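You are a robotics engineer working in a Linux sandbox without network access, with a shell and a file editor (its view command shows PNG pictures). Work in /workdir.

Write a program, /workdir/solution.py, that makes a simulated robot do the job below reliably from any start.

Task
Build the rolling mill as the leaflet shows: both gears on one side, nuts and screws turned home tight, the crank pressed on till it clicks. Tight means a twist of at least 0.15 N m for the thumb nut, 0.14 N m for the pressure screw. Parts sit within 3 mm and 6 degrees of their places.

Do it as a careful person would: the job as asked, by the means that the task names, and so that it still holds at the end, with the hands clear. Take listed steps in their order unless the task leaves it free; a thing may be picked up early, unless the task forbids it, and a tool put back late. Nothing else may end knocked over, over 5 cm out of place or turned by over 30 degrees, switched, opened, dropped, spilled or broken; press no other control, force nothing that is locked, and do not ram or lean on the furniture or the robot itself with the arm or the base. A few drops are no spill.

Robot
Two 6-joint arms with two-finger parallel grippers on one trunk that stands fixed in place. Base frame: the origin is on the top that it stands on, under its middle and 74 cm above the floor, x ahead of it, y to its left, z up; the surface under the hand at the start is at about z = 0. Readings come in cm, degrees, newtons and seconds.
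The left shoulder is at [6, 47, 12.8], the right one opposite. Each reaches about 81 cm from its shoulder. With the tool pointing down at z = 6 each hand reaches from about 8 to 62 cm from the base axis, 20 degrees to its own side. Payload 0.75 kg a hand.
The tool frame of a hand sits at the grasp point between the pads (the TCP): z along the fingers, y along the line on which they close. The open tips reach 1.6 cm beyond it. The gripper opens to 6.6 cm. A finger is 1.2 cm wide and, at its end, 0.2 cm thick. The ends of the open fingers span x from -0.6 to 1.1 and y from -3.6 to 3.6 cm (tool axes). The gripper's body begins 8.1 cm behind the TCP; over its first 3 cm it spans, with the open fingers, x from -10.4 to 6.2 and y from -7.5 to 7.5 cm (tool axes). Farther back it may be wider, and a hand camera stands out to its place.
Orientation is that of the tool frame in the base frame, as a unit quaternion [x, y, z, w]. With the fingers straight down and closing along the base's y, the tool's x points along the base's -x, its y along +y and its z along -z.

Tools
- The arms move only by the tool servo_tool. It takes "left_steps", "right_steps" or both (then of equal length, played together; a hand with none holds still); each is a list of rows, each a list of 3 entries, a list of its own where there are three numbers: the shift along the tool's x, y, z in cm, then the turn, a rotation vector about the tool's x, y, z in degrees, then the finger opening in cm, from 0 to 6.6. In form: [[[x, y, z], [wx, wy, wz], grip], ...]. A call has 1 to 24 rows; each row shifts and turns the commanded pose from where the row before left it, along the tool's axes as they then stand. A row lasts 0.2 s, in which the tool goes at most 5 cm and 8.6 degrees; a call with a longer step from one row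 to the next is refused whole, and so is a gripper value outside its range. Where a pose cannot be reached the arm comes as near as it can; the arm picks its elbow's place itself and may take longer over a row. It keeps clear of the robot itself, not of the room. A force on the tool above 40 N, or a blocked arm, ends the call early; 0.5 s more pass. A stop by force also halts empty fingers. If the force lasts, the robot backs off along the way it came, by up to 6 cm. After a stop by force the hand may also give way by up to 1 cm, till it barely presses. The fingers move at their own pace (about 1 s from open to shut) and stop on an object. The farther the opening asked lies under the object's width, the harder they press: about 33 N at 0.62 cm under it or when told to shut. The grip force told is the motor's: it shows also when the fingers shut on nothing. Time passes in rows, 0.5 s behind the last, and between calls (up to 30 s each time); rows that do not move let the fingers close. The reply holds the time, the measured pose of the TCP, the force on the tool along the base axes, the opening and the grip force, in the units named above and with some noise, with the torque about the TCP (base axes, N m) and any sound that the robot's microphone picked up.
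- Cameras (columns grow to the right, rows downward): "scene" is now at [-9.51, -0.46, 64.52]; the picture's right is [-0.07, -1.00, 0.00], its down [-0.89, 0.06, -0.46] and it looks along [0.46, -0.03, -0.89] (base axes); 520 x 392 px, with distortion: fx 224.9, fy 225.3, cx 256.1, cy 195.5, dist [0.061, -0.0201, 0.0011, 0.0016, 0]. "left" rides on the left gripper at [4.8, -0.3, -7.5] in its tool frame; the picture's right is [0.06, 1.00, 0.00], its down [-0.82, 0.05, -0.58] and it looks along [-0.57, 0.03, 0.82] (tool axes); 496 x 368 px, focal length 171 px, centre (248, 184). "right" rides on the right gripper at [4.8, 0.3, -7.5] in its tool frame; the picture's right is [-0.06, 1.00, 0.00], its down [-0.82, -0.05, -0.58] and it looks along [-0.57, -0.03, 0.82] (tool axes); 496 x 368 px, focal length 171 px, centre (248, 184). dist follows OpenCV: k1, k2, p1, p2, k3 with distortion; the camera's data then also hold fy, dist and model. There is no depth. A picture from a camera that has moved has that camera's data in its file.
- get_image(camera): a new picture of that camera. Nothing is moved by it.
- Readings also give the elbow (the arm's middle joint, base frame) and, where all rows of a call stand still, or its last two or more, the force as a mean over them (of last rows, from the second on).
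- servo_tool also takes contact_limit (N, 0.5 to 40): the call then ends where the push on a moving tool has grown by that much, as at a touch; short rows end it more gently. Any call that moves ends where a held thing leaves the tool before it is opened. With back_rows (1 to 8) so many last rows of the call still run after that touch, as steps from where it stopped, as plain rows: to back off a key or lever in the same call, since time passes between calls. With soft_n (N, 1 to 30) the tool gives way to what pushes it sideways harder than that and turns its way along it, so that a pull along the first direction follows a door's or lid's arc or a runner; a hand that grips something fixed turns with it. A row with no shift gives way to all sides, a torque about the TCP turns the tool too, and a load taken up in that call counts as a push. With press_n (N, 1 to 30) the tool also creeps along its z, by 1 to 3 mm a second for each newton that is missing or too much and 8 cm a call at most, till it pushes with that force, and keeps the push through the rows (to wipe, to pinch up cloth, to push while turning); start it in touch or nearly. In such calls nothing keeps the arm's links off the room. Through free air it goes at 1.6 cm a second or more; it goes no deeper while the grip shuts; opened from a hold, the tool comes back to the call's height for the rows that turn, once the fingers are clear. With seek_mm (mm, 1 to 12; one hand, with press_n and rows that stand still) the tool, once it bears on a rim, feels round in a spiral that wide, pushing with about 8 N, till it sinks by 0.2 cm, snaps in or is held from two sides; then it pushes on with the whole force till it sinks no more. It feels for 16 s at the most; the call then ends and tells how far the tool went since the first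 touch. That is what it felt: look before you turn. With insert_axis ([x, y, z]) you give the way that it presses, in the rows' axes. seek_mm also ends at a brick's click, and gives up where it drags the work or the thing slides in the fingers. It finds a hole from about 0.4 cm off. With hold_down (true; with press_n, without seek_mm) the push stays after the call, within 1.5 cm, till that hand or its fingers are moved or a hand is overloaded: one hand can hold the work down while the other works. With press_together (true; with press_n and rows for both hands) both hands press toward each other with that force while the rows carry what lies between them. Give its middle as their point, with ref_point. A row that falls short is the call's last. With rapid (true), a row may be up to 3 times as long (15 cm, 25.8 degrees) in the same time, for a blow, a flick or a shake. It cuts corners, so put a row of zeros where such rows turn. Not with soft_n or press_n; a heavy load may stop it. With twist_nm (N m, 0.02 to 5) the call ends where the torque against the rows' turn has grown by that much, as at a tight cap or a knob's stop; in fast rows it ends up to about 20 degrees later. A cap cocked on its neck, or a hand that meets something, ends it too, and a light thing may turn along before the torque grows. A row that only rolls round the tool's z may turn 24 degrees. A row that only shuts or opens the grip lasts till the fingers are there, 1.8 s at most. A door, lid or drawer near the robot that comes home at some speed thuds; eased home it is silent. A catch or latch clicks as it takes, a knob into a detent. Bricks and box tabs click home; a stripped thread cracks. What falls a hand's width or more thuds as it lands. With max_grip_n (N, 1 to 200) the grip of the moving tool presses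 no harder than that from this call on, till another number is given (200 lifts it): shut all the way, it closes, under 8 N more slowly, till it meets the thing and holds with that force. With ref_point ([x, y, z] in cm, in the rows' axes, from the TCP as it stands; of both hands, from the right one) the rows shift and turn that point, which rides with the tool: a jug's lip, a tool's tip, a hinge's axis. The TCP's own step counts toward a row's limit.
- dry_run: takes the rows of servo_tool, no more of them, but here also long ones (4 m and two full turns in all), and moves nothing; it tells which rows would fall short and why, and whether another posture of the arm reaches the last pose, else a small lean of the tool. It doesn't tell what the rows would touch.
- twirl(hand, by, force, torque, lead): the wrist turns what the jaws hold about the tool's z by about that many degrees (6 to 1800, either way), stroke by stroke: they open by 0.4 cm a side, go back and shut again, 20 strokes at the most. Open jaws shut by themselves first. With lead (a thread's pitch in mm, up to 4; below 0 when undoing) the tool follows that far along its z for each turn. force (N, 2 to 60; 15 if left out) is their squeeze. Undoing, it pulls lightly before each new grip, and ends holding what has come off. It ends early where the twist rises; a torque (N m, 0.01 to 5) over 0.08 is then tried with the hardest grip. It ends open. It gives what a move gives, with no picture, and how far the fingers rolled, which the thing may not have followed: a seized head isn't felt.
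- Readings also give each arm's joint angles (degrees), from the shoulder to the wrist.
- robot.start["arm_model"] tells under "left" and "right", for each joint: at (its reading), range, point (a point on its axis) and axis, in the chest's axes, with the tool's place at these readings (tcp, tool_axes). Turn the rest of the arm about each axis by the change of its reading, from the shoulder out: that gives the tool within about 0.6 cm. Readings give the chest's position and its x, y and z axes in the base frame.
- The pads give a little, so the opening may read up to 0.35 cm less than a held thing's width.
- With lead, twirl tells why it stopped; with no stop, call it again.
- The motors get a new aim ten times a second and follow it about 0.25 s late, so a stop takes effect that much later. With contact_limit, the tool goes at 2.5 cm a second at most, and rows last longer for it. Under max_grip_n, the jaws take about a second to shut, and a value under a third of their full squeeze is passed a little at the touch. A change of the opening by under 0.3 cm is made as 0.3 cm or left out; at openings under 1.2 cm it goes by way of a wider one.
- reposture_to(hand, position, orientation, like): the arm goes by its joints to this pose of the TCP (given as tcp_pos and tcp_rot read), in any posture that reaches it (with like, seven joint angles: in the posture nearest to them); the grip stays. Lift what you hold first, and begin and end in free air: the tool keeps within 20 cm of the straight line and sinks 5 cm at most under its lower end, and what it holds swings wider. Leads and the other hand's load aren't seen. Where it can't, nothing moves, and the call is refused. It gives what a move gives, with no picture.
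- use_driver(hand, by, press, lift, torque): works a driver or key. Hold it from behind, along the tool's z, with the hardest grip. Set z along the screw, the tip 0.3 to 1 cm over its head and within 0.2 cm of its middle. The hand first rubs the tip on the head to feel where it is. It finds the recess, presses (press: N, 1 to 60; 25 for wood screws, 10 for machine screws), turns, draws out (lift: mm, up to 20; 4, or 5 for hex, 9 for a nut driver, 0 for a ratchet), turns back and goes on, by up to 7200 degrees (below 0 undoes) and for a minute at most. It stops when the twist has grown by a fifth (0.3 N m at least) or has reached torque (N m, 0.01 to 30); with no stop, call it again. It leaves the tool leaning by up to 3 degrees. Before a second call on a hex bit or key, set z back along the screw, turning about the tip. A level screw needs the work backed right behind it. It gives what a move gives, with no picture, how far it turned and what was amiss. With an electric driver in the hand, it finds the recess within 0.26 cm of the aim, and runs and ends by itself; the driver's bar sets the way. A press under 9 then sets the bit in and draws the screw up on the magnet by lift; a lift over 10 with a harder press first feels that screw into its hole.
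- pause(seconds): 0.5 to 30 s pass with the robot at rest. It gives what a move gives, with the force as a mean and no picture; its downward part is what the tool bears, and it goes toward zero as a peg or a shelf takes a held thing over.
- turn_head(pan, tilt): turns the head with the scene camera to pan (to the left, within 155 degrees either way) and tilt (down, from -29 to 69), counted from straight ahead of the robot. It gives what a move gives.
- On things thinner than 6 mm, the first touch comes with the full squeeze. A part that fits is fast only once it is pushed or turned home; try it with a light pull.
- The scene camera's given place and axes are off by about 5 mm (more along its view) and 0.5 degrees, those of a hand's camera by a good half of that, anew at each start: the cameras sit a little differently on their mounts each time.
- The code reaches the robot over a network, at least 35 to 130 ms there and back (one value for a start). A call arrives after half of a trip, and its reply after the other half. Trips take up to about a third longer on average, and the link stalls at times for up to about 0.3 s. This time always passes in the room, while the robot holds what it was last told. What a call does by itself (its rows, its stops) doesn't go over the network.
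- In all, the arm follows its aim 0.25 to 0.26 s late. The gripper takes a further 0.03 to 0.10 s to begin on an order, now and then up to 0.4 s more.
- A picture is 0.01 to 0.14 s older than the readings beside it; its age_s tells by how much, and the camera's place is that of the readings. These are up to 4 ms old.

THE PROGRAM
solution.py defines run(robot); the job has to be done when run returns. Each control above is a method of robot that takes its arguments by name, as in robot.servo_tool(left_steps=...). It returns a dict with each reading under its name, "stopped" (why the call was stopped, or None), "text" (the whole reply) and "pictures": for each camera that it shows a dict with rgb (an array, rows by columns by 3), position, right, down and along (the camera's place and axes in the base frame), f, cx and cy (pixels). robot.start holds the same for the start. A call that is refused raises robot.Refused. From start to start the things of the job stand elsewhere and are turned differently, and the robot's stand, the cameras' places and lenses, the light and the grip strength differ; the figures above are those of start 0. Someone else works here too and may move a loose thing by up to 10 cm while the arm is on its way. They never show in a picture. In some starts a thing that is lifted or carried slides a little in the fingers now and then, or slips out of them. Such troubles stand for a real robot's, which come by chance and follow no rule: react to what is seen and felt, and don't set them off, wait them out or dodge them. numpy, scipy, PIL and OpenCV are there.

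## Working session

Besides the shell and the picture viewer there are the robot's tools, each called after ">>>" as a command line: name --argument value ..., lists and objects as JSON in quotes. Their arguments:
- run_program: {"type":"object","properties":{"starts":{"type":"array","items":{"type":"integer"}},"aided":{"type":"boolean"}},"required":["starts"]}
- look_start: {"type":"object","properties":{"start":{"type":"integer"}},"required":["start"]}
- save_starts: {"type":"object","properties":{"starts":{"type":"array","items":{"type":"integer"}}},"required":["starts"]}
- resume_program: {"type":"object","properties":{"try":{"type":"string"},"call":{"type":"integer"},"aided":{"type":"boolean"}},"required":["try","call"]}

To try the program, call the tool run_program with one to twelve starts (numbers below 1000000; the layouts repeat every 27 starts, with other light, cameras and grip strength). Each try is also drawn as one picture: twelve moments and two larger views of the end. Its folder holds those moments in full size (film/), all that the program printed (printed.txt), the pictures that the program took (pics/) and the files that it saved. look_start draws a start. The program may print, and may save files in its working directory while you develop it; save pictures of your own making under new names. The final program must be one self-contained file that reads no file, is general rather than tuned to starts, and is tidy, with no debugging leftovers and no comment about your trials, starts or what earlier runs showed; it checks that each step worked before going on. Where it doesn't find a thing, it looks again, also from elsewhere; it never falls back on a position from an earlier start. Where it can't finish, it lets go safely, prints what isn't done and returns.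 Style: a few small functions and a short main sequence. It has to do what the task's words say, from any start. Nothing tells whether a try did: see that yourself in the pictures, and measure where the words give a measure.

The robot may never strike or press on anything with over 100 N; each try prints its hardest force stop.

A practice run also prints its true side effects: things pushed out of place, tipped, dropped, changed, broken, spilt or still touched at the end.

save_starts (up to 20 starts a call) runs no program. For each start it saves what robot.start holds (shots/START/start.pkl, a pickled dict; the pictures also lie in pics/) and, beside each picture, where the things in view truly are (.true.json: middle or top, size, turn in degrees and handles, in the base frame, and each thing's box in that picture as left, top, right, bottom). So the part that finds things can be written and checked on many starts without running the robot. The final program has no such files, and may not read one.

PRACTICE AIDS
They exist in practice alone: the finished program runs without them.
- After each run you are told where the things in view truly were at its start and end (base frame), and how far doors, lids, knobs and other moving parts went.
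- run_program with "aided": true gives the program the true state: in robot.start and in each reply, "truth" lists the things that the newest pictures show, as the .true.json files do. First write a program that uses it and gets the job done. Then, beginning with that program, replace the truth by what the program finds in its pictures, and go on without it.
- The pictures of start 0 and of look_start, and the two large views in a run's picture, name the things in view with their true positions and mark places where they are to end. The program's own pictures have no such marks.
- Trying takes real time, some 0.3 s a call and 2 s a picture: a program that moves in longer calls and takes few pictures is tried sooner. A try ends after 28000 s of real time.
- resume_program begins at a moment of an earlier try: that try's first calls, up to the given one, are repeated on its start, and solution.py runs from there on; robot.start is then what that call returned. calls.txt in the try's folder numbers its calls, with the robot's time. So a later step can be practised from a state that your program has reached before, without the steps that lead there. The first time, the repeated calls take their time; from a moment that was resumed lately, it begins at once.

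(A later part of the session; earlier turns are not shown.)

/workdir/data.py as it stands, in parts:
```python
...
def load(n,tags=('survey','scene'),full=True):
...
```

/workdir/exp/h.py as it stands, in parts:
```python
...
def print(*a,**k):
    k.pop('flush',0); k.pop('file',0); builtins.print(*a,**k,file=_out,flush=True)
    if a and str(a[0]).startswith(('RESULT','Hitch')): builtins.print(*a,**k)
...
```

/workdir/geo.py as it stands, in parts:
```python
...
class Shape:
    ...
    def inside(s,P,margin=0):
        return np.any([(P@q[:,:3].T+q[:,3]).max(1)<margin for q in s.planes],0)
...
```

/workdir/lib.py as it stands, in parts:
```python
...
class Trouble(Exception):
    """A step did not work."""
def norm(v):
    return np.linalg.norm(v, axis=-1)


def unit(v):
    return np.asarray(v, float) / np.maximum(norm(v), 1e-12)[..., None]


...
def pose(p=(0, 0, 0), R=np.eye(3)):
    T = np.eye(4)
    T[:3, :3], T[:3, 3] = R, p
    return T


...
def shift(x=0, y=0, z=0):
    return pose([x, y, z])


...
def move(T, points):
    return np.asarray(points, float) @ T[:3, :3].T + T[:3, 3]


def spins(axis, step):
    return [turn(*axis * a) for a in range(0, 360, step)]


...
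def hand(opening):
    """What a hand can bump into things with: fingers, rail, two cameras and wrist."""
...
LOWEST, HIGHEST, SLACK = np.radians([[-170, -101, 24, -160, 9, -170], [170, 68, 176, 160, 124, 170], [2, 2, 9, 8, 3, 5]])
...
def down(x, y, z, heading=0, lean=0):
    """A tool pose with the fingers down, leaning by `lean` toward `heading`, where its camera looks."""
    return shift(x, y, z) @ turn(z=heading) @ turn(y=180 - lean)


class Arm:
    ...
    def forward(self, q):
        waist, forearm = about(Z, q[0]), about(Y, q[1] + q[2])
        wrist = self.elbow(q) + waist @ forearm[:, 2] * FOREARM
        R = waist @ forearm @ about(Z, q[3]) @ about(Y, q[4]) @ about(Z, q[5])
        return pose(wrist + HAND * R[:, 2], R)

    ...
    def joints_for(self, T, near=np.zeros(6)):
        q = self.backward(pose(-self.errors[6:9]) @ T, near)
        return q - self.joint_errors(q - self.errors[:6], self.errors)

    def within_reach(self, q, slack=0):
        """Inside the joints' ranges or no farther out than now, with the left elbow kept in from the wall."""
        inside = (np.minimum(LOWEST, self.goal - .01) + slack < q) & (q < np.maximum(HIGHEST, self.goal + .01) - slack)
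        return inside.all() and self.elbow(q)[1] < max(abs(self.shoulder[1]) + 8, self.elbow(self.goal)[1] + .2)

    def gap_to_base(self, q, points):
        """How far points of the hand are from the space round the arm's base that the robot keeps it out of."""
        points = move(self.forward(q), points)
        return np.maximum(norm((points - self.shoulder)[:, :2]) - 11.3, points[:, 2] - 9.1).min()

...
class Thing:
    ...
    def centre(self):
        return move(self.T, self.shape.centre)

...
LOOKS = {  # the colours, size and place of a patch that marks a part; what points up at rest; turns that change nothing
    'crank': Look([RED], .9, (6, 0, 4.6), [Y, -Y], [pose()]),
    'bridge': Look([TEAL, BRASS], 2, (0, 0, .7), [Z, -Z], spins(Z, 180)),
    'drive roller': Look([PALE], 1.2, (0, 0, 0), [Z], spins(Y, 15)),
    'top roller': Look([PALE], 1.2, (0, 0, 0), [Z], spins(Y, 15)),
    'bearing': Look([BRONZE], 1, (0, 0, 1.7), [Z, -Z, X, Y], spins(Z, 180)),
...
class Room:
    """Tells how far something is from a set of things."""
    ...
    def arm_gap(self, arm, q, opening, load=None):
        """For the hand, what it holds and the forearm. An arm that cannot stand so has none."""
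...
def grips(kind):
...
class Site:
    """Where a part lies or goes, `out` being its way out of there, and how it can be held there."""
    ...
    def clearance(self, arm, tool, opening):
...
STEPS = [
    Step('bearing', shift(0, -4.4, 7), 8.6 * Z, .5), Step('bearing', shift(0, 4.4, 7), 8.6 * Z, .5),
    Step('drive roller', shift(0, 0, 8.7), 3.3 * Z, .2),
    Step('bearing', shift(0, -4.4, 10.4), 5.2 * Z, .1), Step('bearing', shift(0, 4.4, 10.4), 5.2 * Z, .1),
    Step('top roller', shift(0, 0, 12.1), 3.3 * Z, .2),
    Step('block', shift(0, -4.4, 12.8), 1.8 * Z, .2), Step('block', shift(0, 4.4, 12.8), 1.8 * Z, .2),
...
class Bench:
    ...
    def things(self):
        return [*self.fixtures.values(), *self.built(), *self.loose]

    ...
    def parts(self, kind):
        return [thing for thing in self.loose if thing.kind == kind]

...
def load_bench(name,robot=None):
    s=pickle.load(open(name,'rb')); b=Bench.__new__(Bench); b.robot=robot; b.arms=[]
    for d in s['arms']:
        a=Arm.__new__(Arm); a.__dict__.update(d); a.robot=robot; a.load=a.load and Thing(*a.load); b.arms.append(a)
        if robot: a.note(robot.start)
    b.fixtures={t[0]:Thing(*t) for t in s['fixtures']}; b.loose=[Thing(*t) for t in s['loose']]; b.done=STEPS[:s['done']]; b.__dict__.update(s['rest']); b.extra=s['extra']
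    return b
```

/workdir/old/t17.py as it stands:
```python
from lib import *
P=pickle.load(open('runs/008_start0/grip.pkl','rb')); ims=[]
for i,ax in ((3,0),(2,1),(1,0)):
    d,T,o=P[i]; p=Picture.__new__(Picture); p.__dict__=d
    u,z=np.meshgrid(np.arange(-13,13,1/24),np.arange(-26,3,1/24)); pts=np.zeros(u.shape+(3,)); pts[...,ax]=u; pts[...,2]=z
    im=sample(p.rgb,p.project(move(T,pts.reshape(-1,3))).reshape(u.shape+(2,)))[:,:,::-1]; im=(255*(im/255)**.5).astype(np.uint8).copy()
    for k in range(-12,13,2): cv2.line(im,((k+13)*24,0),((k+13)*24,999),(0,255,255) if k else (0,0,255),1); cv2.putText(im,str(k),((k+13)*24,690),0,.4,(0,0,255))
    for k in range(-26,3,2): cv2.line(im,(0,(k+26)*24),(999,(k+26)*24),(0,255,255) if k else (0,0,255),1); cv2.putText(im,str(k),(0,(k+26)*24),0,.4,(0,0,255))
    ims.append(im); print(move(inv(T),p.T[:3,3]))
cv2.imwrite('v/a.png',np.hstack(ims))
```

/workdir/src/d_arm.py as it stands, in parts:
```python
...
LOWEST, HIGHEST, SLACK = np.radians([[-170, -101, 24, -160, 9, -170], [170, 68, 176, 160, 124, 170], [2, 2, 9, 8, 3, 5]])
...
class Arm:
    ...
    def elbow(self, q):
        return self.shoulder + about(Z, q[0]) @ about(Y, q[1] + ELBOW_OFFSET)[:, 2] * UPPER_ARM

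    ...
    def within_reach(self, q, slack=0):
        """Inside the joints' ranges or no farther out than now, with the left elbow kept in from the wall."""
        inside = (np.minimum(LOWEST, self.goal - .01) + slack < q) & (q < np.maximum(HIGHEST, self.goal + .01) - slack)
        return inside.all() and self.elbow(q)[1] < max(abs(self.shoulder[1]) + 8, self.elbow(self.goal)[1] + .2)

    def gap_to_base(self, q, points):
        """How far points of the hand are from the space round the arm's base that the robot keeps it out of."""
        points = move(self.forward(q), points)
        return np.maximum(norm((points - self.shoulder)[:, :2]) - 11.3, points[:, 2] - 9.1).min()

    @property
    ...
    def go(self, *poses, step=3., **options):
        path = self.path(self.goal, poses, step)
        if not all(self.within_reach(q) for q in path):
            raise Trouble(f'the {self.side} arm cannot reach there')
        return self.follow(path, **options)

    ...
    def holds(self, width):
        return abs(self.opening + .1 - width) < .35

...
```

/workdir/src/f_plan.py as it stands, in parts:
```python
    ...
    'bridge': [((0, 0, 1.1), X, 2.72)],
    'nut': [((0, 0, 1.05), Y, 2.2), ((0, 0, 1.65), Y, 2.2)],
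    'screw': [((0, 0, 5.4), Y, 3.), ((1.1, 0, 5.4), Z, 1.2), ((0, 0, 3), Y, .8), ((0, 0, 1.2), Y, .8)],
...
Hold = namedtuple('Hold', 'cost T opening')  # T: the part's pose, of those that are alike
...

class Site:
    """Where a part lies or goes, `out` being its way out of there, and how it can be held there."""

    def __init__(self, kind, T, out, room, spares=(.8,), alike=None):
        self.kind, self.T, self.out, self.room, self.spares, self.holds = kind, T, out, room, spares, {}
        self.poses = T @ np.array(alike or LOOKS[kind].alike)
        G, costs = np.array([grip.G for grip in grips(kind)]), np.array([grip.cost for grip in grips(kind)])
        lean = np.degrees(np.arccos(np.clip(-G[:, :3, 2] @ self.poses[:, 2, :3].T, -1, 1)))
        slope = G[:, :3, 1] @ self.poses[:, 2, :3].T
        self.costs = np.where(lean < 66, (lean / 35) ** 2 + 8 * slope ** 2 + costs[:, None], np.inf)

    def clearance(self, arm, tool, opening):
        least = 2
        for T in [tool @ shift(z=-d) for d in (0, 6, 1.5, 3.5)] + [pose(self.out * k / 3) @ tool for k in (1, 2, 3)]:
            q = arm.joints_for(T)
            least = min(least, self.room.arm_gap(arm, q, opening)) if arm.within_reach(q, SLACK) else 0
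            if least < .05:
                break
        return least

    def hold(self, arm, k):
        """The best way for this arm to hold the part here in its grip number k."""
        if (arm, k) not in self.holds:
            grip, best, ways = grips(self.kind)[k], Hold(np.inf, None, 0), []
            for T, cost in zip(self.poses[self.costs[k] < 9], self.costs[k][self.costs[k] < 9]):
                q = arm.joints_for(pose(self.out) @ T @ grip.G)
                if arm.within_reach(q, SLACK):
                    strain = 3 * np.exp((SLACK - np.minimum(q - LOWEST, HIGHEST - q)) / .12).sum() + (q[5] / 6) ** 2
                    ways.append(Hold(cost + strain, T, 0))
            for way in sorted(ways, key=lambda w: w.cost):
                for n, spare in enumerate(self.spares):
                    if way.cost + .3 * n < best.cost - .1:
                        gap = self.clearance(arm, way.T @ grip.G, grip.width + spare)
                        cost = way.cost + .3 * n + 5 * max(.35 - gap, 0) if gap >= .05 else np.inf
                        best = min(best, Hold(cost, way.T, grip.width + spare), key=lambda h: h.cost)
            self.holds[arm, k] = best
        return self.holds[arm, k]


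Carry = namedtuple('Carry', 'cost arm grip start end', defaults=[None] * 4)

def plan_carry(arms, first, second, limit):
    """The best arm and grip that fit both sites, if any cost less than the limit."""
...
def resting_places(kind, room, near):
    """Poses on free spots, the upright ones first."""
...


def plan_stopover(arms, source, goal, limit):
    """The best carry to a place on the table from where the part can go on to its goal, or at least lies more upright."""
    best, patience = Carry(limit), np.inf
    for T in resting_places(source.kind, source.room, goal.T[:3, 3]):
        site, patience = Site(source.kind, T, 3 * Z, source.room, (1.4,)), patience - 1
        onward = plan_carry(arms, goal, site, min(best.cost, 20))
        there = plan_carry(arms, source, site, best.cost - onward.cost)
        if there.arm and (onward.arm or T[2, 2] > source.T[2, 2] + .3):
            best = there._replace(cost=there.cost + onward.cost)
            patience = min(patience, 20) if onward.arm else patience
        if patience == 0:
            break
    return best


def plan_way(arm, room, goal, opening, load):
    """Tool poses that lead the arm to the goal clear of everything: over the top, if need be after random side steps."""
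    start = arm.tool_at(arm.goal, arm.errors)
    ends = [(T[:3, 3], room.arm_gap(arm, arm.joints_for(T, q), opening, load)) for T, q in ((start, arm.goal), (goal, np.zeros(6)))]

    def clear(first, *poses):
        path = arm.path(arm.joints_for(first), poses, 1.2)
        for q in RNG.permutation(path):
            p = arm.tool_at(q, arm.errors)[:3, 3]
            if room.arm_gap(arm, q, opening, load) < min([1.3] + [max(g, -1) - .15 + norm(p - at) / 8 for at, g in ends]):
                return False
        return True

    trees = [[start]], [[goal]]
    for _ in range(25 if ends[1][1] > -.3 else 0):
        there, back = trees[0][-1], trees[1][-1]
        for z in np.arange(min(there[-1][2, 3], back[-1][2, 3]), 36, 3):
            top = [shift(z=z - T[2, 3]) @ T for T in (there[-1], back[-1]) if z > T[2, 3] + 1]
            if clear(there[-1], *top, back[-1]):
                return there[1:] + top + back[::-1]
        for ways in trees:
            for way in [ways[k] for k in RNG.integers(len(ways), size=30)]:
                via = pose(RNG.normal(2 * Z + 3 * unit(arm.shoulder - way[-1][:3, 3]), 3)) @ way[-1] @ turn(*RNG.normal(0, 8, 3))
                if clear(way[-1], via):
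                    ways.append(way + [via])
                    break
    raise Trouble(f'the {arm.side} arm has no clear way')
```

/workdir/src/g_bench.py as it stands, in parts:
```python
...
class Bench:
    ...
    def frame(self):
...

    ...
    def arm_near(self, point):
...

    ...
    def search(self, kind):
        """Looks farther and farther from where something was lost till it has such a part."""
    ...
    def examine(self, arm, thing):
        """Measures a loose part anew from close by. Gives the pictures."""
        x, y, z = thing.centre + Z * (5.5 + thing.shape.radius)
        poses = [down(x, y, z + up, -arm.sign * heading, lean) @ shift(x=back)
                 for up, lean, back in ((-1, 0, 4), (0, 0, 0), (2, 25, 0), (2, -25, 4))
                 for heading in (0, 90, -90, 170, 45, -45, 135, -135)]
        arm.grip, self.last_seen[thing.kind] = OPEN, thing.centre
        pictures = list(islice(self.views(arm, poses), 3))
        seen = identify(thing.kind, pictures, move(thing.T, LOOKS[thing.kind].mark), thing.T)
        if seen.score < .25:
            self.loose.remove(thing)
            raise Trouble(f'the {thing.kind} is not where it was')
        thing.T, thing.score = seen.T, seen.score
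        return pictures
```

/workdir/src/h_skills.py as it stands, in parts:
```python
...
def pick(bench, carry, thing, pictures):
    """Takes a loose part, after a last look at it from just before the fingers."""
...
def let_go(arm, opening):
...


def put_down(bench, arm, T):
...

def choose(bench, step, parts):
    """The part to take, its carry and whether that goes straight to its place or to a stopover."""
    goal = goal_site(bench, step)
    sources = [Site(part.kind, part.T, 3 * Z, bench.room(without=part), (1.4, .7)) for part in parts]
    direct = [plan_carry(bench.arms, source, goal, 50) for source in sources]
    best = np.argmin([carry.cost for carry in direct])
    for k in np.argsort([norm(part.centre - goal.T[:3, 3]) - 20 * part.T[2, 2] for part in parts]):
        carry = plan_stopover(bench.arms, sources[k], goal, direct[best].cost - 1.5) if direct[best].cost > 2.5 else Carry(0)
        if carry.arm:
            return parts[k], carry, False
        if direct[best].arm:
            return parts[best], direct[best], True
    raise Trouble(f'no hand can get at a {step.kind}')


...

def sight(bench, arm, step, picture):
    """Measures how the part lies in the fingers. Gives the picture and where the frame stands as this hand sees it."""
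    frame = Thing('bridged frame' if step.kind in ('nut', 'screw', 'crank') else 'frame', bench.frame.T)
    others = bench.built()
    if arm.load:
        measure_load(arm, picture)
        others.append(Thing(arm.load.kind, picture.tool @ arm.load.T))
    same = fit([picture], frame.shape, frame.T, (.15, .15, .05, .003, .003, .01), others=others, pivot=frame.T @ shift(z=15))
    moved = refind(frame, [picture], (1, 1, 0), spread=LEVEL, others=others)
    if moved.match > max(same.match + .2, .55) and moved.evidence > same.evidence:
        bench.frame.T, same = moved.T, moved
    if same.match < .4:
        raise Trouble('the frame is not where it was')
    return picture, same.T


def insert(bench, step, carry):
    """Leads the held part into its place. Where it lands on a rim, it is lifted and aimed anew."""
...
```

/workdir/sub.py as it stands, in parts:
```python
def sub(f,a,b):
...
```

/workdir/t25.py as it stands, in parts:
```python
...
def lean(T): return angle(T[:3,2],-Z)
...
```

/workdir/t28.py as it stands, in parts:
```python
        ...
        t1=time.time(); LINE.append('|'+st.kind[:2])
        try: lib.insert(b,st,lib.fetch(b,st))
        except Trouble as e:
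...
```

```bash
cd /workdir; ls v/fail*; cat > t31.py <<'E'
from t25 import *
import lib
def why(b,part,top=6,maxlean=66):
    room=b.room(without=part); s=Site(part.kind,part.T,3*Z,room,(1.4,.7)); L=[]; T_=[t for t in b.things() if t is not part]
    print(part.kind,part.centre.round(1),'up',part.T[2,:3].round(2),'X',part.T[:3,0].round(2),'score %.2f'%part.score,'low %.2f'%move(part.T,part.shape.corners)[:,2].min(),'r_base %.1f'%norm((part.centre-b.arms[1].shoulder)[:2]))
    for k,g in enumerate(grips(part.kind)):
        for T,c in zip(s.poses,s.costs[k]):
            if c>9: continue
            for a in b.arms:
                tool=T@g.G; q=a.joints_for(tool)
                if not a.within_reach(q,SLACK): continue
                sh=hand(round(g.width+.7,1))
                L.append((min(room.gap(sh,tool),a.gap_to_base(q,sh.skin)),c,k,a,tool,q,sh))
    L.sort(key=lambda x:x[1]+20*max(.1-x[0],0))
    print('  n',len(L),'ok',sum(x[0]>.05 for x in L))
    for gap,c,k,a,tool,q,sh in L[:top]:
        gs=sorted((round(Room([t]).gap(sh,tool),2),t.kind) for t in T_)[:2]
        print('  ',a.side[0],k,'w',grips(part.kind)[k].width,'lean %.0f'%lean(tool),'z',tool[:3,2].round(2),'y',tool[:3,1].round(2),'c %.1f base %.2f'%(c,a.gap_to_base(q,sh.skin)),gs,'clr %.2f'%s.clearance(a,tool,grips(part.kind)[k].width+.7))
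if __name__=='__main__':
  for f in sys.argv[1:]:
    b=load_bench(f); kind=STEPS[len(b.done)].kind; print('==',f)
    for p in b.parts(kind): why(b,p,4)
E
export OMP_NUM_THREADS=1 OPENBLAS_NUM_THREADS=1; python3 t31.py v/fail3_7.pkl v/fail5_7.pkl v/fail8_7.pkl v/fail17_7.pkl v/fail10_4.pkl v/fail15_10.pkl runs/036_start13/c762.pkl 2>&1 | sed 's/np.float64//g'
```

```text
v/fail0_0.pkl
v/fail0_12.pkl
v/fail0_2.pkl
v/fail10_2.pkl
v/fail10_4.pkl
v/fail11_5.pkl
v/fail12_10.pkl
v/fail12_2.pkl
v/fail12_5.pkl
v/fail13_2.pkl
v/fail13_4.pkl
v/fail14_2.pkl
v/fail14_5.pkl
v/fail15_10.pkl
v/fail15_12.pkl
v/fail16_10.pkl
v/fail16_2.pkl
v/fail17_2.pkl
v/fail17_7.pkl
v/fail18_10.pkl
v/fail18_12.pkl
v/fail18_2.pkl
v/fail19_2.pkl
v/fail19_5.pkl
v/fail1_0.pkl
v/fail1_12.pkl
v/fail1_2.pkl
v/fail1_5.pkl
v/fail20_2.pkl
v/fail21_2.pkl
v/fail21_4.pkl
v/fail22_2.pkl
v/fail23_2.pkl
v/fail24_2.pkl
v/fail24_4.pkl
v/fail2_1.pkl
v/fail2_2.pkl
v/fail2_4.pkl
v/fail3_2.pkl
v/fail3_7.pkl
v/fail4_13.pkl
v/fail4_2.pkl
v/fail4_5.pkl
v/fail5_2.pkl
v/fail5_4.pkl
v/fail5_7.pkl
v/fail6_5.pkl
v/fail7_4.pkl
v/fail8_2.pkl
v/fail8_7.pkl
v/fail9_12.pkl
v/fail9_2.pkl
== v/fail3_7.pkl
block [ 12.2 -34.4   2. ] up [-0.01 -0.01  1.  ] X [ 0.98 -0.21 -0.01] score 0.45 low 0.87 r_base 14.1
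  n 56 ok 0
   r 78 w 3.11 lean 1 z [-0.01 -0.   -1.  ] y [-0.98  0.21  0.01] c 0.8 base 0.01 [((1.14), 'fittings board'), ((1.58), 'robot')] clr 0.01
   r 79 w 3.11 lean 1 z [-0.01 -0.   -1.  ] y [-0.98  0.21  0.01] c 0.8 base 0.01 [((1.14), 'fittings board'), ((1.58), 'robot')] clr 0.01
   r 47 w 2.7 lean 51 z [-0.76  0.16 -0.63] y [-0.21 -0.98  0.01] c 2.1 base 0.02 [((1.12), 'fittings board'), ((1.36), 'robot')] clr 0.02
   r 26 w 2.7 lean 51 z [-0.76  0.16 -0.63] y [-0.21 -0.98  0.01] c 2.1 base 0.02 [((1.12), 'fittings board'), ((1.36), 'robot')] clr 0.02
== v/fail5_7.pkl
block [ 10.5 -35.5   1.2] up [0.58 0.03 0.81] X [-0.62  0.53  0.58] score 0.28 low -0.16 r_base 12.4
  n 60 ok 0
   r 81 w 3.11 lean 41 z [-0.65  0.07 -0.75] y [ 0.62 -0.53 -0.58] c 4.8 base -0.10 [((-1.55), 'robot'), ((-0.17), 'table')] clr -1.55
   r 76 w 3.11 lean 41 z [-0.65  0.07 -0.75] y [ 0.62 -0.53 -0.58] c 4.8 base -0.10 [((-1.55), 'robot'), ((-0.17), 'table')] clr -1.55
   r 79 w 3.11 lean 36 z [-0.46  0.35 -0.81] y [-0.62  0.53  0.58] c 4.5 base -1.65 [((-0.23), 'robot'), ((-0.05), 'table')] clr -1.65
   r 78 w 3.11 lean 36 z [-0.46  0.35 -0.81] y [-0.62  0.53  0.58] c 4.5 base -1.65 [((-0.23), 'robot'), ((-0.05), 'table')] clr -1.65
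== v/fail8_7.pkl
block [  8.9 -34.3   1.7] up [ 0.12 -0.32  0.94] X [-0.81  0.58  0.12] score 0.50 low 0.10 r_base 13.0
  n 18 ok 0
   r 27 w 2.7 lean 46 z [ 0.68 -0.24 -0.69] y [-0.58 -0.75 -0.32] c 2.8 base -0.87 [((0.39), 'table'), ((0.59), 'robot')] clr -0.87
   r 46 w 2.7 lean 46 z [ 0.68 -0.24 -0.69] y [-0.58 -0.75 -0.32] c 2.8 base -0.87 [((0.39), 'table'), ((0.59), 'robot')] clr -0.87
   r 25 w 2.7 lean 55 z [ 0.75 -0.34 -0.57] y [-0.58 -0.75 -0.32] c 3.6 base -0.44 [((-1.45), 'table'), ((0.14), 'fittings board')] clr -1.45
   r 48 w 2.7 lean 55 z [ 0.75 -0.34 -0.57] y [-0.58 -0.75 -0.32] c 3.6 base -0.44 [((-1.45), 'table'), ((0.14), 'fittings board')] clr -1.45
== v/fail17_7.pkl
block [ 11.7 -35.5   1.2] up [0.67 0.01 0.74] X [-0.31  0.67  0.67] score 0.34 low -0.17 r_base 12.9
  n 40 ok 0
   r 21 w 2.7 lean 38 z [ 0.26 -0.56 -0.79] y [-0.9  -0.43  0.01] c 1.5 base -0.15 [((-0.44), 'nut'), ((0.03), 'robot')] clr -0.44
   r 52 w 2.7 lean 38 z [ 0.26 -0.56 -0.79] y [-0.9  -0.43  0.01] c 1.5 base -0.15 [((-0.44), 'nut'), ((0.03), 'robot')] clr -0.44
   r 53 w 2.7 lean 38 z [ 0.26 -0.56 -0.79] y [ 0.9   0.43 -0.01] c 1.2 base -0.47 [((0.03), 'robot'), ((0.89), 'fittings board')] clr -0.47
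   r 20 w 2.7 lean 38 z [ 0.26 -0.56 -0.79] y [ 0.9   0.43 -0.01] c 1.2 base -0.47 [((0.03), 'robot'), ((0.89), 'fittings board')] clr -0.47
== v/fail10_4.pkl
bearing [  9.1 -10.8   1.4] up [-0.01  1.    0.02] X [-0.98 -0.2  -0.01] score 0.58 low -0.02 r_base 36.4
  n 40 ok 11
   r 180 w 3.8 lean 1 z [ 0.    0.02 -1.  ] y [-0.98 -0.2  -0.01] c 2.1 base 19.39 [((1.65), 'robot'), ((1.7), 'bearing')] clr 1.65
   r 182 w 3.8 lean 9 z [ 0.04 -0.15 -0.99] y [-0.98 -0.2  -0.01] c 2.2 base 20.88 [((0.29), 'frame'), ((0.31), 'bearing')] clr 0.16
   r 178 w 3.8 lean 11 z [-0.03  0.19 -0.98] y [-0.98 -0.2  -0.01] c 2.2 base 17.49 [((1.68), 'table'), ((2.0), 'bearing')] clr 1.68
   l 181 w 3.8 lean 1 z [ 0.    0.02 -1.  ] y [0.98 0.2  0.01] c 2.4 base 40.42 [((1.76), 'table'), ((1.94), 'drive roller')] clr 0.00
== v/fail15_10.pkl
nut [  2.6 -34.9   1.3] up [1.   0.06 0.01] X [0.06 0.02 1.  ] score 0.66 low 0.16 r_base 12.6
  n 430 ok 0
   r 15 w 2.2 lean 28 z [-0.27 -0.37 -0.89] y [-0.95 -0.06  0.32] c 1.6 base -0.52 [((-0.06), 'table'), ((0.33), 'fittings board')] clr -0.52
   r 58 w 2.2 lean 28 z [-0.27 -0.37 -0.89] y [-0.95 -0.06  0.32] c 1.6 base -0.52 [((-0.06), 'table'), ((0.33), 'fittings board')] clr -0.52
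   r 58 w 2.2 lean 21 z [-0.03 -0.36 -0.93] y [-1.   -0.07  0.06] c 0.6 base -0.58 [((0.33), 'table'), ((0.66), 'fittings board')] clr -0.58
   r 15 w 2.2 lean 21 z [-0.03 -0.36 -0.93] y [-1.   -0.07  0.06] c 0.6 base -0.58 [((0.33), 'table'), ((0.66), 'fittings board')] clr -0.58
== runs/036_start13/c762.pkl
nut [ 19.3 -22.    2. ] up [ 0. -0. -1.] X [-1.    0.01  0.  ] score 0.60 low 1.30 r_base 28.3
  n 1108 ok 198
   r 0 w 2.2 lean 0 z [-0. -0. -1.] y [ 0.7  -0.72 -0.  ] c 0.1 base 5.12 [((0.19), 'fittings board'), ((0.58), 'screw')] clr 0.19
   r 0 w 2.2 lean 0 z [-0. -0. -1.] y [-0.7   0.72  0.  ] c 0.1 base 10.86 [((0.19), 'fittings board'), ((0.39), 'screw')] clr 0.19
   r 1 w 2.2 lean 0 z [-0. -0. -1.] y [-0.7   0.72  0.  ] c 0.1 base 10.86 [((0.19), 'fittings board'), ((0.39), 'screw')] clr 0.19
   r 1 w 2.2 lean 0 z [-0. -0. -1.] y [ 0.7  -0.72 -0.  ] c 0.1 base 5.12 [((0.19), 'fittings board'), ((0.58), 'screw')] clr 0.19
```

```bash
cd /workdir; cat exp/dry.py; ls runs/034* runs/035*; cat runs/034_*/printed.txt | cut -c1-260 | head -50; cat runs/035_*/printed.txt | cut -c1-260 | head -60
```

```text
def run(robot):
    b=Bench(robot); out=[]
    rng=np.random.default_rng(1)
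    arm=b.arms[1]
    arm.go(down(12,-24,16,0))
    for op,n in ((3.6,260),(6.6,60),(1.,60)):
        arm.set_grip(op); k=0
        while k<n:
            az=np.radians(rng.uniform(40,120)); u=np.array([np.cos(az),np.sin(az),0]); z=rng.uniform(1.7,4) if rng.random()<.6 else rng.uniform(4,11)
            R=turn(*(np.cross(Z,u)*rng.uniform(-10,45)+u*rng.normal(0,10)))@down(0,0,0,rng.uniform(-180,180))
            P=lambda r:pose([6,-47,z]+u*r)@R
            def d(T):
                p=move(T,hand(op).skin)-[6,-47,0]; return np.maximum(norm(p[:,:2])-11.5,p[:,2]-8).min()
            r=next((r for r in np.arange(22,8,-.2) if d(P(r))<0),None)
            if r is None: continue
            path=[arm.joints_for(P(x)) for x in [r+6]+list(np.arange(r+2.5,r-1.8,-.2))]
            if not all(arm.within_reach(q) for q in path): continue
            rows=[];Q=arm.forward(arm.aim)
            for qq in path:
                e=untwist(inv(Q)@arm.forward(qq)); Q=arm.forward(qq); rows.append([e[:3].tolist(),np.degrees(e[3:]).tolist(),op])
            k+=1
            try: r=robot.dry_run(right_steps=rows)
            except robot.Refused as e: print('refused',e); continue
            out.append((op,path,r['text']))
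    T=arm.forward(arm.aim); print(show(T),arm.reply['text'])
    for k in range(3):
        t=arm.reply['t']; arm.go(down(20,-24+3*k,16,20*k)); T=arm.forward(arm.aim); print('before',np.degrees(arm.q-arm.aim),arm.reply['t'])
        arm.note(robot.reposture_to(hand='right',position=T[:3,3].tolist(),orientation=Rotation.from_matrix(T[:3,:3]).as_quat().tolist(),like=arm.reply['right_joint angles']))
        print('after',np.degrees(arm.q-arm.aim),arm.reply['t'],said(arm.reply))
    pickle.dump(out,open('dry.pkl','wb'))
runs/034_start3:
calls.txt
dry.pkl
film
film.png
pics
printed.txt
solution.py

runs/035_start3:
calls.txt
dry.pkl
film
film.png
pics
printed.txt
solution.py
20 4.241467441134251 every row is in reach ['stopped', 'text', 'every row is in reach', 'pictures']
15 3.36538073660423 every row is in reach ['stopped', 'text', 'every row is in reach', 'pictures']
14 7.329541400540398 every row is in reach ['stopped', 'text', 'every row is in reach', 'pictures']
20 5.276402311813978 every row is in reach ['stopped', 'text', 'every row is in reach', 'pictures']
12 6.010850188280246 every row is in reach ['stopped', 'text', 'every row is in reach', 'pictures']
6 0.2120150732894106 every row is in reach ['stopped', 'text', 'every row is in reach', 'pictures']
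20 2.3809558353790914 every row is in reach ['stopped', 'text', 'every row is in reach', 'pictures']
17 7.527838878910675 every row is in reach ['stopped', 'text', 'every row is in reach', 'pictures']
4 7.379624461640597 every row is in reach ['stopped', 'text', 'every row is in reach', 'pictures']
5 0.6599327570706262 every row is in reach ['stopped', 'text', 'every row is in reach', 'pictures']
[  11.89  -24.05   15.56   -0.12 -179.69    1.17] t: 32.8
left_tcp_pos: [39.53, 46.94, 20.31]
left_tcp_rot: [0.0, 1.0, 0.0, -0.006]
left_force: [-0.2, -0.2, -0.1]
left_mean force: [0.28, 0.14, -0.01]
left_moment: [0.01, 0.02, 0.02]
left_opening: 6.6
left_grip_force: 0.0
left_joint angles: [0.1, -3.9, 0.0, 99.3, 0.0, 85.3, 0.1]
left_elbow: [9.9, 47.01, 43.1]
right_tcp_pos: [12.05, -24.12, 15.49]
right_tcp_rot: [0.002, 1.0, -0.007, 0.002]
right_force: [-0.9, -1.9, -1.0]
right_mean force: [-0.32, -1.13, -0.48]
right_moment: [0.06, -0.05, -0.02]
right_opening: 0.93
right_grip_force: 0.1
right_joint angles: [75.4, -20.9, 0.0, 125.3, -0.3, 76.2, 75.7]
right_elbow: [4.7, -52.0, 43.0]
right joints allow a turn about the tool's z of: [100.0, -250.0]
chest position: [-0.01, -0.01, 12.79]
chest axes: [[1.0, 0.0, 0.0], [0.0, 1.0, 0.0], [0.0, 0.0, 1.0]]
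head pan, tilt: [-11.7, 62.1]
before [ 0.21 -0.56  0.83 -0.35  0.08  0.19] 39.2
after [ 0.19 -0.12  0.69 -0.17  0.16  0.01] 40.0 
before [-0.1  -0.07  0.89  0.03  0.07  0.52] 41.2
after [-0.11 -0.01  0.8   0.03  0.09  0.4 ] 42.0 
before [-0.15  0.37  0.59  0.26  0.04  0.34] 43.2
after [-0.15  0.41  0.53  0.26  0.07  0.34] 44.0 
```

```bash
cd /workdir; ls t2*.py; cat > t32.py <<'E'
from lib import *
import re
D=pickle.load(open('runs/035_start3/dry.pkl','rb')); b=load_bench('v/fail3_7.pkl'); a=b.arms[1]
print(len(D)); print(*list({t[:330] for _,_,t in D})[:4],sep='\n')
P=[]
for op,path,t in D:
    m=re.findall(r'\d+',t)
    if 'every row' in t: P.append((op,a.forward(path[-1]),0)); continue
    k=int(m[0])
    if k>=3: P.append((op,a.forward(path[k-1]),1))
print(len(P),sum(p[2] for p in P)); pickle.dump(P,open('v/guard.pkl','wb'))
rows=[]
for op,T,hit in P:
    p=move(T,hand(op).skin)-[6,-47,0]; d=np.maximum(norm(p[:,:2])-11.3,p[:,2]-9.1); i=d.argmin()
    rows.append((np.degrees(np.arctan2(p[i,1],p[i,0])),d[i],hit,p[i,2],hand(op).skin[i,2]))
rows=np.array(rows)
for a0 in range(20,150,10):
    r=rows[(rows[:,0]>=a0)&(rows[:,0]<a0+10)]
    if len(r): print(a0,len(r),'hit d',np.percentile(r[r[:,2]==1,1],[0,25,50,75,100]).round(1) if r[:,2].any() else '', 'n free',(r[:,2]==0).sum())
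E
python3 t32.py
```

```text
t2.py
t20.py
t21.py
t22.py
t23.py
t24.py
t25.py
t26.py
t27.py
t28.py
t29.py
380
right hand would fall short: row 20, 21, 22, 23 (row 20: the arm would meet the robot's body; short by 0.5 cm and 0.0 degrees; no clear posture reaches the last pose from here)
right hand would fall short: row 14, 15, 16, 17, 18, 19, 20, 21, 22, 23 (row 14: the arm would meet the robot's body; short by 0.3 cm and 0.0 degrees; no clear posture reaches the last pose from here)
right hand would fall short: row 1, 2, 3, 4, 5, 6, 7, 8, 9, 10, 11, 12, 13, 14, 15, 16, 17, 18, 19, 20, 21, 22, 23 (row 1: joint 6 at its end (1 is at the shoulder); short by 5.2 cm and 68.0 degrees; no clear posture reaches the last pose from here; it does with the tool turned by [-14.0, -3.0, 3.0] degrees about the base axes)
right hand would fall short: row 1, 2, 3, 4, 5, 6, 7, 8, 9, 10, 11, 12, 13, 14, 15, 16, 17, 18, 19, 20, 21, 22, 23 (row 1: joint 6 at its end (1 is at the shoulder); short by 3.6 cm and 77.0 degrees; no clear posture reaches the last pose from here)
283 263
20 2 hit d [-0. -0. -0. -0. -0.] n free 1
30 15 hit d [-0.6 -0.3 -0.2 -0.2 -0. ] n free 1
40 28 hit d [-0.6 -0.4 -0.3 -0.3 -0.1] n free 0
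50 39 hit d [-1.1 -0.9 -0.7 -0.6  0.2] n free 0
60 38 hit d [-1.5 -1.3 -1.1 -1.  -0.4] n free 2
70 34 hit d [-1.7 -1.5 -1.3 -1.2 -0.4] n free 10
80 40 hit d [-1.6 -1.3 -1.1 -1.1 -0.4] n free 6
90 26 hit d [-1.3 -0.9 -0.8 -0.7 -0.3] n free 0
100 23 hit d [-1.  -0.6 -0.4 -0.3  0.8] n free 0
110 23 hit d [-0.7 -0.3 -0.2 -0.2  0. ] n free 0
120 13 hit d [-1.  -0.4 -0.3 -0.2 -0.1] n free 0
130 2 hit d [-0.5 -0.4 -0.2 -0.1  0. ] n free 0
```

```bash
cd /workdir; cat > t32.py <<'E'
from lib import *
P=pickle.load(open('v/guard.pkl','rb'))
S=[(move(T,hand(op).skin)-[6,-47,0],hit,op) for op,T,hit in P]
def ds(x):
    n=np.array([np.cos(np.radians(x[0])),np.sin(np.radians(x[0]))]); o=[]
    for p,hit,op in S:
        d=np.maximum(np.maximum(norm(p[:,:2])-x[1],p[:,:2]@n-x[2]),p[:,2]-x[3]); i=d.argmin(); o.append((d[i],hit,*p[i],*hand(op).skin[i],op))
    return np.array(o)
x=least_squares(lambda x:(lambda r:r[r[:,1]==1,0])(ds(x)),[76,11,10,9],diff_step=1e-2,loss='soft_l1',f_scale=.1).x; print(x)
r=ds(x); h=r[r[:,1]==1]; print(np.percentile(h[:,0],[0,5,25,50,75,90,95,100])); print(h[np.argsort(-h[:,0])[:14]].round(1)); print(r[r[:,1]==0,0].round(1))
E
python3 t32.py
```

```text
[75.63 11.    9.85  8.73]
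[-0.66 -0.3  -0.13 -0.01  0.11  0.2   0.26  1.12]
[[  1.1   1.   -3.8  11.5   9.7  -1.6  -2.2  -2.7   3.6]
 [  0.5   1.    4.1   6.3   9.3 -11.6   2.3  -8.3   1. ]
 [  0.3   1.   -1.4  10.9   6.6  -1.5  -5.4  -2.5   6.6]
 [  0.3   1.   -7.6   8.4   8.6  -2.1  -4.3  -4.4   3.6]
 [  0.3   1.    4.9   9.2   8.8  -2.4  -3.2  -5.5   1. ]
 [  0.3   1.   -0.4  10.6   8.6  -2.4  -4.5  -5.5   3.6]
 [  0.3   1.    5.4   9.1   8.1  -2.4  -4.5  -5.5   3.6]
 [  0.3   1.   -4.9  10.2   8.9  -2.1  -3.   -4.4   1. ]
 [  0.3   1.    1.5  10.1   8.8  -2.4   3.2  -6.5   1. ]
 [  0.3   1.    4.4   9.3   7.8  -0.2  -2.    1.6   3.6]
 [  0.3   1.    0.5  10.3   6.4  -0.2  -2.    1.6   3.6]
 [  0.3   1.    9.7   5.8   8.7   2.8   4.5  -6.5   3.6]
 [  0.3   1.   10.    5.1   8.9   2.6   3.1  -4.9   1. ]
 [  0.3   1.    4.1   9.4   7.7   0.9   1.8   1.6   3.6]]
[-0.2 -0.2 -0.1 -0.2 -0.1 -0.1 -0.2 -0.1 -0.2 -0.8 -0.4 -1.3 -0.3 -0.1 -0.3 -0.  -0.2 -0.2 -0.2 -0.3]
```

```bash
cd /workdir; cat > t33.py <<'E'
from t25 import *
import lib
for n in (5,9,12):
    b=load_bench(f'v/fail{n}_2.pkl'); a=b.arms[1]; room=b.room(a)
    print(n,np.degrees(a.goal).round(),a.tool[:3,3],a.tool[:3,2],'gap',room.arm_gap(a,a.goal,a.grip),a.grip,a.opening)
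    P=down(27,-32,24,40)
    for up in (0,3,6):
        T=shift(z=up)@a.tool
        path=a.path(a.goal,[T,P],1.2)
        print(up,[(round(room.arm_gap(a,q,3.5),1)) for q in path][:16]); print('   ',np.degrees(np.array(path))[:16,2].round())
E
python3 t33.py | sed 's/np.float64//g'
```

```text
5 [ 92.  38.  52. -27.  92. -90.] [12.96  6.4  15.2 ] [ 0.5   0.   -0.87] gap 0.7144703631123255 3.5 3.5
0 [(0.7), (-0.4), (-0.7), (-0.2), (0.6), (-0.0), (-0.6), (-0.4), (0.5), (0.6), (0.8), (1.1), (1.6), 2, 2, 2]
    [52. 55. 58. 61. 64. 67. 69. 72. 74. 77. 79. 81. 83. 85. 87. 89.]
3 [(0.7), (0.7), (1.1), (0.3), (-0.2), (0.6), (0.6), (0.7), (0.7), (1.0), (1.4), (0.9), (1.2), (1.6), 2, 2]
    [50. 48. 45. 49. 53. 56. 60. 63. 65. 68. 71. 73. 76. 78. 80. 82.]
6 [(0.7), (0.7), (1.1), (1.1), (1.1), (1.1), (0.9), (0.8), (0.7), (0.6), (0.8), (1.0), (1.4), (1.7), 2, 2]
    [50. 48. 45. 43. 40. 36. 42. 46. 50. 54. 58. 61. 64. 67. 69. 72.]
9 [ 93.  39.  52. -30.  91. -85.] [12.96  6.4  15.2 ] [ 0.5   0.   -0.87] gap 0.7144727697448692 3.5 3.5
0 [(0.7), (-0.4), (-0.7), (-0.2), (0.6), (-0.0), (-0.6), (-0.4), (0.5), (0.6), (0.8), (1.1), (1.6), 2, 2, 2]
    [52. 55. 58. 61. 64. 67. 70. 72. 74. 77. 79. 81. 83. 85. 87. 89.]
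3 [(0.7), (0.7), (1.1), (0.3), (-0.2), (0.6), (0.6), (0.7), (0.7), (1.0), (1.4), (0.9), (1.2), (1.6), 2, 2]
    [50. 48. 45. 49. 53. 56. 60. 63. 66. 68. 71. 73. 76. 78. 80. 82.]
6 [(0.7), (0.7), (1.1), (1.1), (1.1), (0.9), (0.8), (0.7), (0.6), (0.8), (0.9), (1.4), (1.7), 2, 2, 2]
    [49. 47. 44. 40. 36. 41. 46. 50. 54. 58. 61. 64. 67. 69. 72. 75.]
12 [ 91.  39.  52. -27.  94. -89.] [12.96  6.4  15.2 ] [ 0.5   0.   -0.87] gap 0.7144428030973453 3.5 3.5
0 [(0.7), (-0.4), (-0.7), (-0.2), (0.6), (-0.0), (-0.6), (-0.4), (0.5), (0.6), (0.8), (1.1), (1.6), 2, 2, 2]
    [52. 55. 58. 61. 64. 67. 69. 72. 74. 76. 78. 80. 82. 84. 86. 88.]
3 [(0.7), (0.7), (1.1), (0.3), (-0.2), (0.6), (0.6), (0.7), (0.7), (1.0), (1.4), (0.9), (1.2), (1.6), 2, 2]
    [50. 47. 45. 49. 53. 56. 59. 62. 65. 68. 70. 73. 75. 77. 79. 81.]
6 [(0.7), (0.7), (1.1), (1.1), (1.1), (0.9), (0.8), (0.7), (0.6), (0.8), (1.0), (1.4), (1.7), 2, 2, 2]
    [49. 47. 43. 40. 36. 41. 46. 50. 54. 57. 60. 63. 66. 69. 71. 74.]
```

```bash
cd /workdir; cat > ed.py <<'E'
from sub import sub
sub('src/d_arm.py',"""        points = move(self.forward(q), points)
        return np.maximum(norm((points - self.shoulder)[:, :2]) - 11.3, points[:, 2] - 9.1).min()
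""","""        x, y, z = (move(self.forward(q), points) - self.shoulder * (1 - Z)).T
        return np.max([np.hypot(x, y) - 11.2, .25 * x - .97 * self.sign * y - 10.05, z - 9], 0).min()
""")
sub('src/d_arm.py',"""        return inside.all() and self.elbow(q)[1] < max(abs(self.shoulder[1]) + 8, self.elbow(self.goal)[1] + .2)
""","""        wall = max(abs(self.shoulder[1]) + 8, self.elbow(self.goal)[1] + .2) - 25 * np.min(slack).clip(max=0)
        return inside.all() and self.elbow(q)[1] < wall
""")
sub('src/d_arm.py',"if not all(self.within_reach(q) for q in path):","if not all(self.within_reach(q, -.02) for q in path):")
s=open('src/f_plan.py').read()
a=s.index('class Site:'); b=s.index("Carry = namedtuple")
s=s[:a]+'''class Site:
    """Where a part lies or goes, `out` being its way out of there, and how it can be held there.

    The fingers need one of the `spares` in opening and the `least` gap to other things; `care` weighs the costs."""

    def __init__(self, kind, T, out, room, spares=(1.4,), least=.05, care=1, alike=None):
        self.kind, self.T, self.out, self.room, self.spares, self.least, self.care = kind, T, out, room, spares, least, care
        self.poses, self.holds = T @ np.array(alike or LOOKS[kind].alike), {}
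        G, costs = np.array([grip.G for grip in grips(kind)]), np.array([grip.cost for grip in grips(kind)])
        lean = np.degrees(np.arccos(np.clip(-G[:, :3, 2] @ self.poses[:, 2, :3].T, -1, 1)))
        slope = G[:, :3, 1] @ self.poses[:, 2, :3].T
        costs = (lean / 35) ** 2 + 8 * slope ** 2 + costs[:, None]
        self.costs = np.where((lean < 66) & (costs < 9), care * costs, np.inf)

    def clearance(self, arm, tool, opening):
        gap = 2
        for T in [tool @ shift(z=-d) for d in (0, 6, 1.5, 3.5)] + [pose(self.out * k / 3) @ tool for k in (1, 2, 3)]:
            q = arm.joints_for(T)
            gap = min(gap, self.room.arm_gap(arm, q, opening)) if arm.within_reach(q, SLACK) else -9
            if gap < self.least:
                break
        return gap

    def hold(self, arm, k):
        """The best way for this arm to hold the part here in its grip number k."""
        if (arm, k) not in self.holds:
            grip, best, ways, usable = grips(self.kind)[k], Hold(np.inf, None, 0), [], self.costs[k] < np.inf
            for T, cost in zip(self.poses[usable], self.costs[k][usable]):
                q = arm.joints_for(pose(self.out) @ T @ grip.G)
                if arm.within_reach(q, SLACK):
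                    strain = 3 * np.exp((SLACK - np.minimum(q - LOWEST, HIGHEST - q)) / .12).sum() + (q[5] / 6) ** 2
                    ways.append(Hold(cost + self.care * strain, T, 0))
            for way, (n, spare) in product(sorted(ways, key=lambda w: w.cost), enumerate(self.spares)):
                if way.cost + .3 * n < best.cost - .1:
                    gap = self.clearance(arm, way.T @ grip.G, grip.width + spare)
                    cost = way.cost + .3 * n + 5 * max(.35 - gap, 0) + 25 * max(.05 - gap, 0)
                    if gap >= self.least and cost < best.cost:
                        best = Hold(cost, way.T, grip.width + spare)
            self.holds[arm, k] = best
        return self.holds[arm, k]


'''+s[b:]
a=s.index('def plan_stopover'); b=s.index("def plan_way")
s=s[:a]+'''def prospect(arms, site, goal):
    """The cost of holding a part at a site so that it could at least be turned as its goal needs."""
    ahead = goal.costs.min(1)
    return min(site.hold(arm, k).cost + ahead[k] for arm in arms for k in np.argsort(site.costs.min(1) + ahead)[:6])


def plan_stopover(arms, source, goal, limit):
    """The best carry to a place on the table from where the part can go on to its goal, or at least lies better."""
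    best, patience = Carry(limit), np.inf
    for T in resting_places(source.kind, source.room, goal.T[:3, 3]):
        site, patience = Site(source.kind, T, 3 * Z, source.room), patience - 1
        there = plan_carry(arms, source, site, best.cost - goal.costs.min())
        if there.arm:
            onward = plan_carry(arms, goal, site, min(best.cost - there.cost, 20))
            if onward.arm:
                best, patience = there._replace(cost=there.cost + onward.cost), min(patience, 20)
            elif there.cost + 20 < best.cost:
                best = min(best, there._replace(cost=there.cost + 20 + prospect(arms, site, goal)), key=lambda c: c.cost)
        if patience == 0:
            break
    return best


'''+s[b:]
open('src/f_plan.py','w').write(s)
sub('src/f_plan.py',"""min([1.3] + [max""","""min([margin] + [max""")
sub('src/f_plan.py',"""    trees = [[start]], [[goal]]
    for _ in range(25 if ends[1][1] > -.3 else 0):
        there, back = trees[0][-1], trees[1][-1]
""","""    for margin, growth in product((1.3, .8, .4) if ends[1][1] > -.3 else (), range(12)):
        if not growth:
            trees = [[start]], [[goal]]
        there, back = trees[0][-1], trees[1][-1]
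""")
sub('src/f_plan.py',"((0, 0, 1.65), Y, 2.2)]","((0, 0, 1.65), Y, 2.2), ((0, 0, .55), Y, 2.2)]")
s=open('src/h_skills.py').read()
a=s.index('def choose'); b=s.index("def sight")
s=s[:a]+'''def source_site(bench, part):
    return Site(part.kind, part.T, 3 * Z, bench.room(without=part), spares=(1.4, .7), least=-.3)


def goal_site(bench, step):
    way, crank = bench.frame.T[:3, :3] @ unit(step.out), step.kind == 'crank'
    return Site(step.kind, pose(way * step.rest) @ bench.frame.T @ step.place, way * (norm(step.out) - step.rest + 2),
                bench.room(), spares=[0 if crank else .8], care=2, alike=crank and spins(Z, 5))


def fetch(bench, step):
    """Gets a part into a hand that can take it to its place, if need be by way of stopovers. Gives the last carry."""
    bench.search(step.kind)
    goal, parts = goal_site(bench, step), bench.parts(step.kind)
    for _ in range(5):
        carries = {part: plan_carry(bench.arms, source_site(bench, part), goal, 4) for part in parts}
        part = min(parts, key=lambda p: (carries[p].cost, norm(p.centre - goal.T[:3, 3]) - 20 * p.T[2, 2]))
        pictures = bench.examine(carries[part].arm or bench.arm_near(part.centre), part)
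        source = source_site(bench, part)
        direct = plan_carry(bench.arms, source, goal, 60)
        stopover = plan_stopover(bench.arms, source, goal, direct.cost - 1.5) if direct.cost > 3 else Carry(0)
        if stopover.arm:
            pick(bench, stopover, part, pictures)
            parts = [put_down(bench, stopover.arm, stopover.end.T)]
        elif direct.arm:
            pick(bench, direct, part, pictures)
            return direct
        else:
            break
    raise Trouble(f'no hand can bring the {step.kind} to its place')


'''+s[b:]
open('src/h_skills.py','w').write(s)
sub('src/g_bench.py',"""        poses = [down(x, y, z + up, -arm.sign * heading, lean) @ shift(x=back)
                 for up, lean, back in ((-1, 0, 4), (0, 0, 0), (2, 25, 0), (2, -25, 4))
                 for heading in (0, 90, -90, 170, 45, -45, 135, -135)]
""","""        poses = [down(x, y, z + up, -arm.sign * heading, lean) @ shift(x=back)
                 for up, lean, back in ((-1, 0, 4), (0, 0, 0), (2, 25, 0), (2, -25, 4), (6, 25, 0), (12, 25, 0))
                 for heading in (0, 90, -90, 170, 45, -45, 135, -135)]
""")
sub('t28.py',"lib.insert(b,st,lib.fetch(b,st))","c=lib.fetch(b,st); lib.insert(b,st,c); let_go(c.arm,c.arm.width+.8)")
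E
python3 ed.py; ./build.sh exp/h.py exp/full.py; export OMP_NUM_THREADS=1 OPENBLAS_NUM_THREADS=1; rm v/fail*; (timeout 2500 python3 t28.py "[3,8,10,13,4,6,14,18,20,22,24,26,0,2]" > v/p0.txt 2>&1 &) ; (timeout 2500 python3 t28.py "[5,17,15,9,7,12,19,21,23,25,1,11,16]" > v/p1.txt 2>&1 &) ; sleep 500; cat v/p0.txt v/p1.txt
```

```text
3 |be R1>0:0.4 |be R14>10:1.6 L10>10:0.7 [9s] |dr L3>0:0.9 |be R3>0:0.5 |be R23>20:2.2 L10>10:0.7 |to L7>0:0.4 |bl R4>0:0.7 |bl R1>0:2.9 L10>10:0.8 |br L1>0:1.5 |nu R10>10:0.7 |nu R18>20:2.1 |sc R17>20:1.1 |sc R32>60:6.9 [16s] |cr R30>45:7.4 684
8 |be R1>0:0.3 |be R9>10:0.7 L0>0:0.3 [10s] |dr L2>0:0.9 |be R1>0:0.4 |be R1>0:0.8 L10>10:0.5 |to L1>0:0.3 |bl R2>0:0.7 |bl FAIL(no hand can bring the block to its place; fetch) |br L0>0:0.8 |nu R0>0:0.6 |nu R17>20:1.4 |sc R18>20:1.0 |sc R14>10:7.1 R40>50:5.5 [40s] |cr R29>45:6.2 [9s] 670
10 |be R1>0:0.4 |be R1>0:1.9 L20>20:1.8 [9s] |dr L7>0:1.1 |be R1>0:0.6 |be R1>0:35.2 R50>40:12.2 R0>0:1.6 L20>20:1.5 [14s] |to L1>0:0.3 |bl R1>0:0.7 |bl R1>0:1.4 L10>10:0.8 |br L0>0:0.9 |nu R8>10:0.7 |nu R20>20:2.2 [12s] |sc R17>20:1.0 |sc R41>50:5.7 [13s] |cr R29>45:6.4 767
13 |be R1>0:0.3 |be L21>20:3.3v1 [13s] |dr L2>0:0.9 |be R3>0:0.4 |be R28>30:7.2 [16s] |to L3>0:0.3 |bl R3>0:0.7 |bl R22>60:10.6 L0>0:0.6 |br L0>0:0.8 |nu R1>0:0.6 [12s] |nu R16>20:2.5 [27s] |sc R18>20:1.0 |sc R21>20:1.7 |cr R40>50:8.5 [8s] 622
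4 |be R1>0:0.3 |be R20>20:1.5 L0>0:0.2 [9s] |dr L4>0:1.0 |be R1>0:0.4 |be R19>20:1.5 L0>0:0.2 |to L5>0:0.4 |bl R0>0:0.7 |bl R20>20:2.5 L0>0:0.6 |br L1>0:0.8 |nu R8>10:0.6 |nu R19>20:1.6 |sc R18>20:1.0 |sc R18>20:1.7 |cr R39>50:8.4 [9s] 758
6 |be R1>0:0.3 |be L17>0:0.8 |dr L3>0:1.0 |be R4>0:0.4 |be R30>30:8.1 [11s] |to L7>0:0.5 |bl R1>0:0.8 |bl R18>30:6.3 [15s] |br L1>0:1.0 |nu R1>0:0.7 |nu R18>20:2.3 |sc R37>50:7.5 [27s] |sc R33>60:7.0 [54s] |cr R40>50:8.5 [9s] 621
5 |be R1>0:0.4 |be L16>10:4.9 L0>0:0.2 [8s] |dr L5>0:1.0 |be R2>0:0.6 |be R36>30:7.9 |to L3>0:0.3 |bl R1>0:0.7 |bl FAIL(no hand can bring the block to its place; fetch) |br L10>10:0.7 |nu R4>0:0.9 |nu R19>20:2.3 |sc R17>20:1.0 |sc R29>60:12.7 [20s] |cr R19>55:8.0 635
17 |be R1>0:0.5 |be L21>0:5.4 L0>0:0.2 [10s] |dr L3>0:0.9 |be R10>10:0.5 |be R29>30:8.3 |to L6>0:0.4 |bl R1>0:0.7 |bl R28>20:12.1 R30>19:6.7 R11>30:5.5 [18s] |br L0>0:0.8 |nu R2>0:0.8 |nu R19>20:2.3 [14s] |sc R30>40:5.8 [10s] |sc R40>50:5.5 [12s] |cr R30>45:6.5 709
15 |be R0>0:0.4 |be L22>10:1.8 |dr L1>0:0.9 |be R3>0:0.4 |be R30>30:6.3 [14s] |to L5>0:0.4 |bl R1>0:0.7 |bl R20>20:1.8 L0>0:0.5 |br L0>0:0.7 |nu R9>10:0.6 |nu R24>20:11.5 L40>50:7.0 [189s] |sc R19>20:1.0 |sc R2>5:7.0 R40>50:5.5 [45s] |cr R30>45:6.3 758
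```

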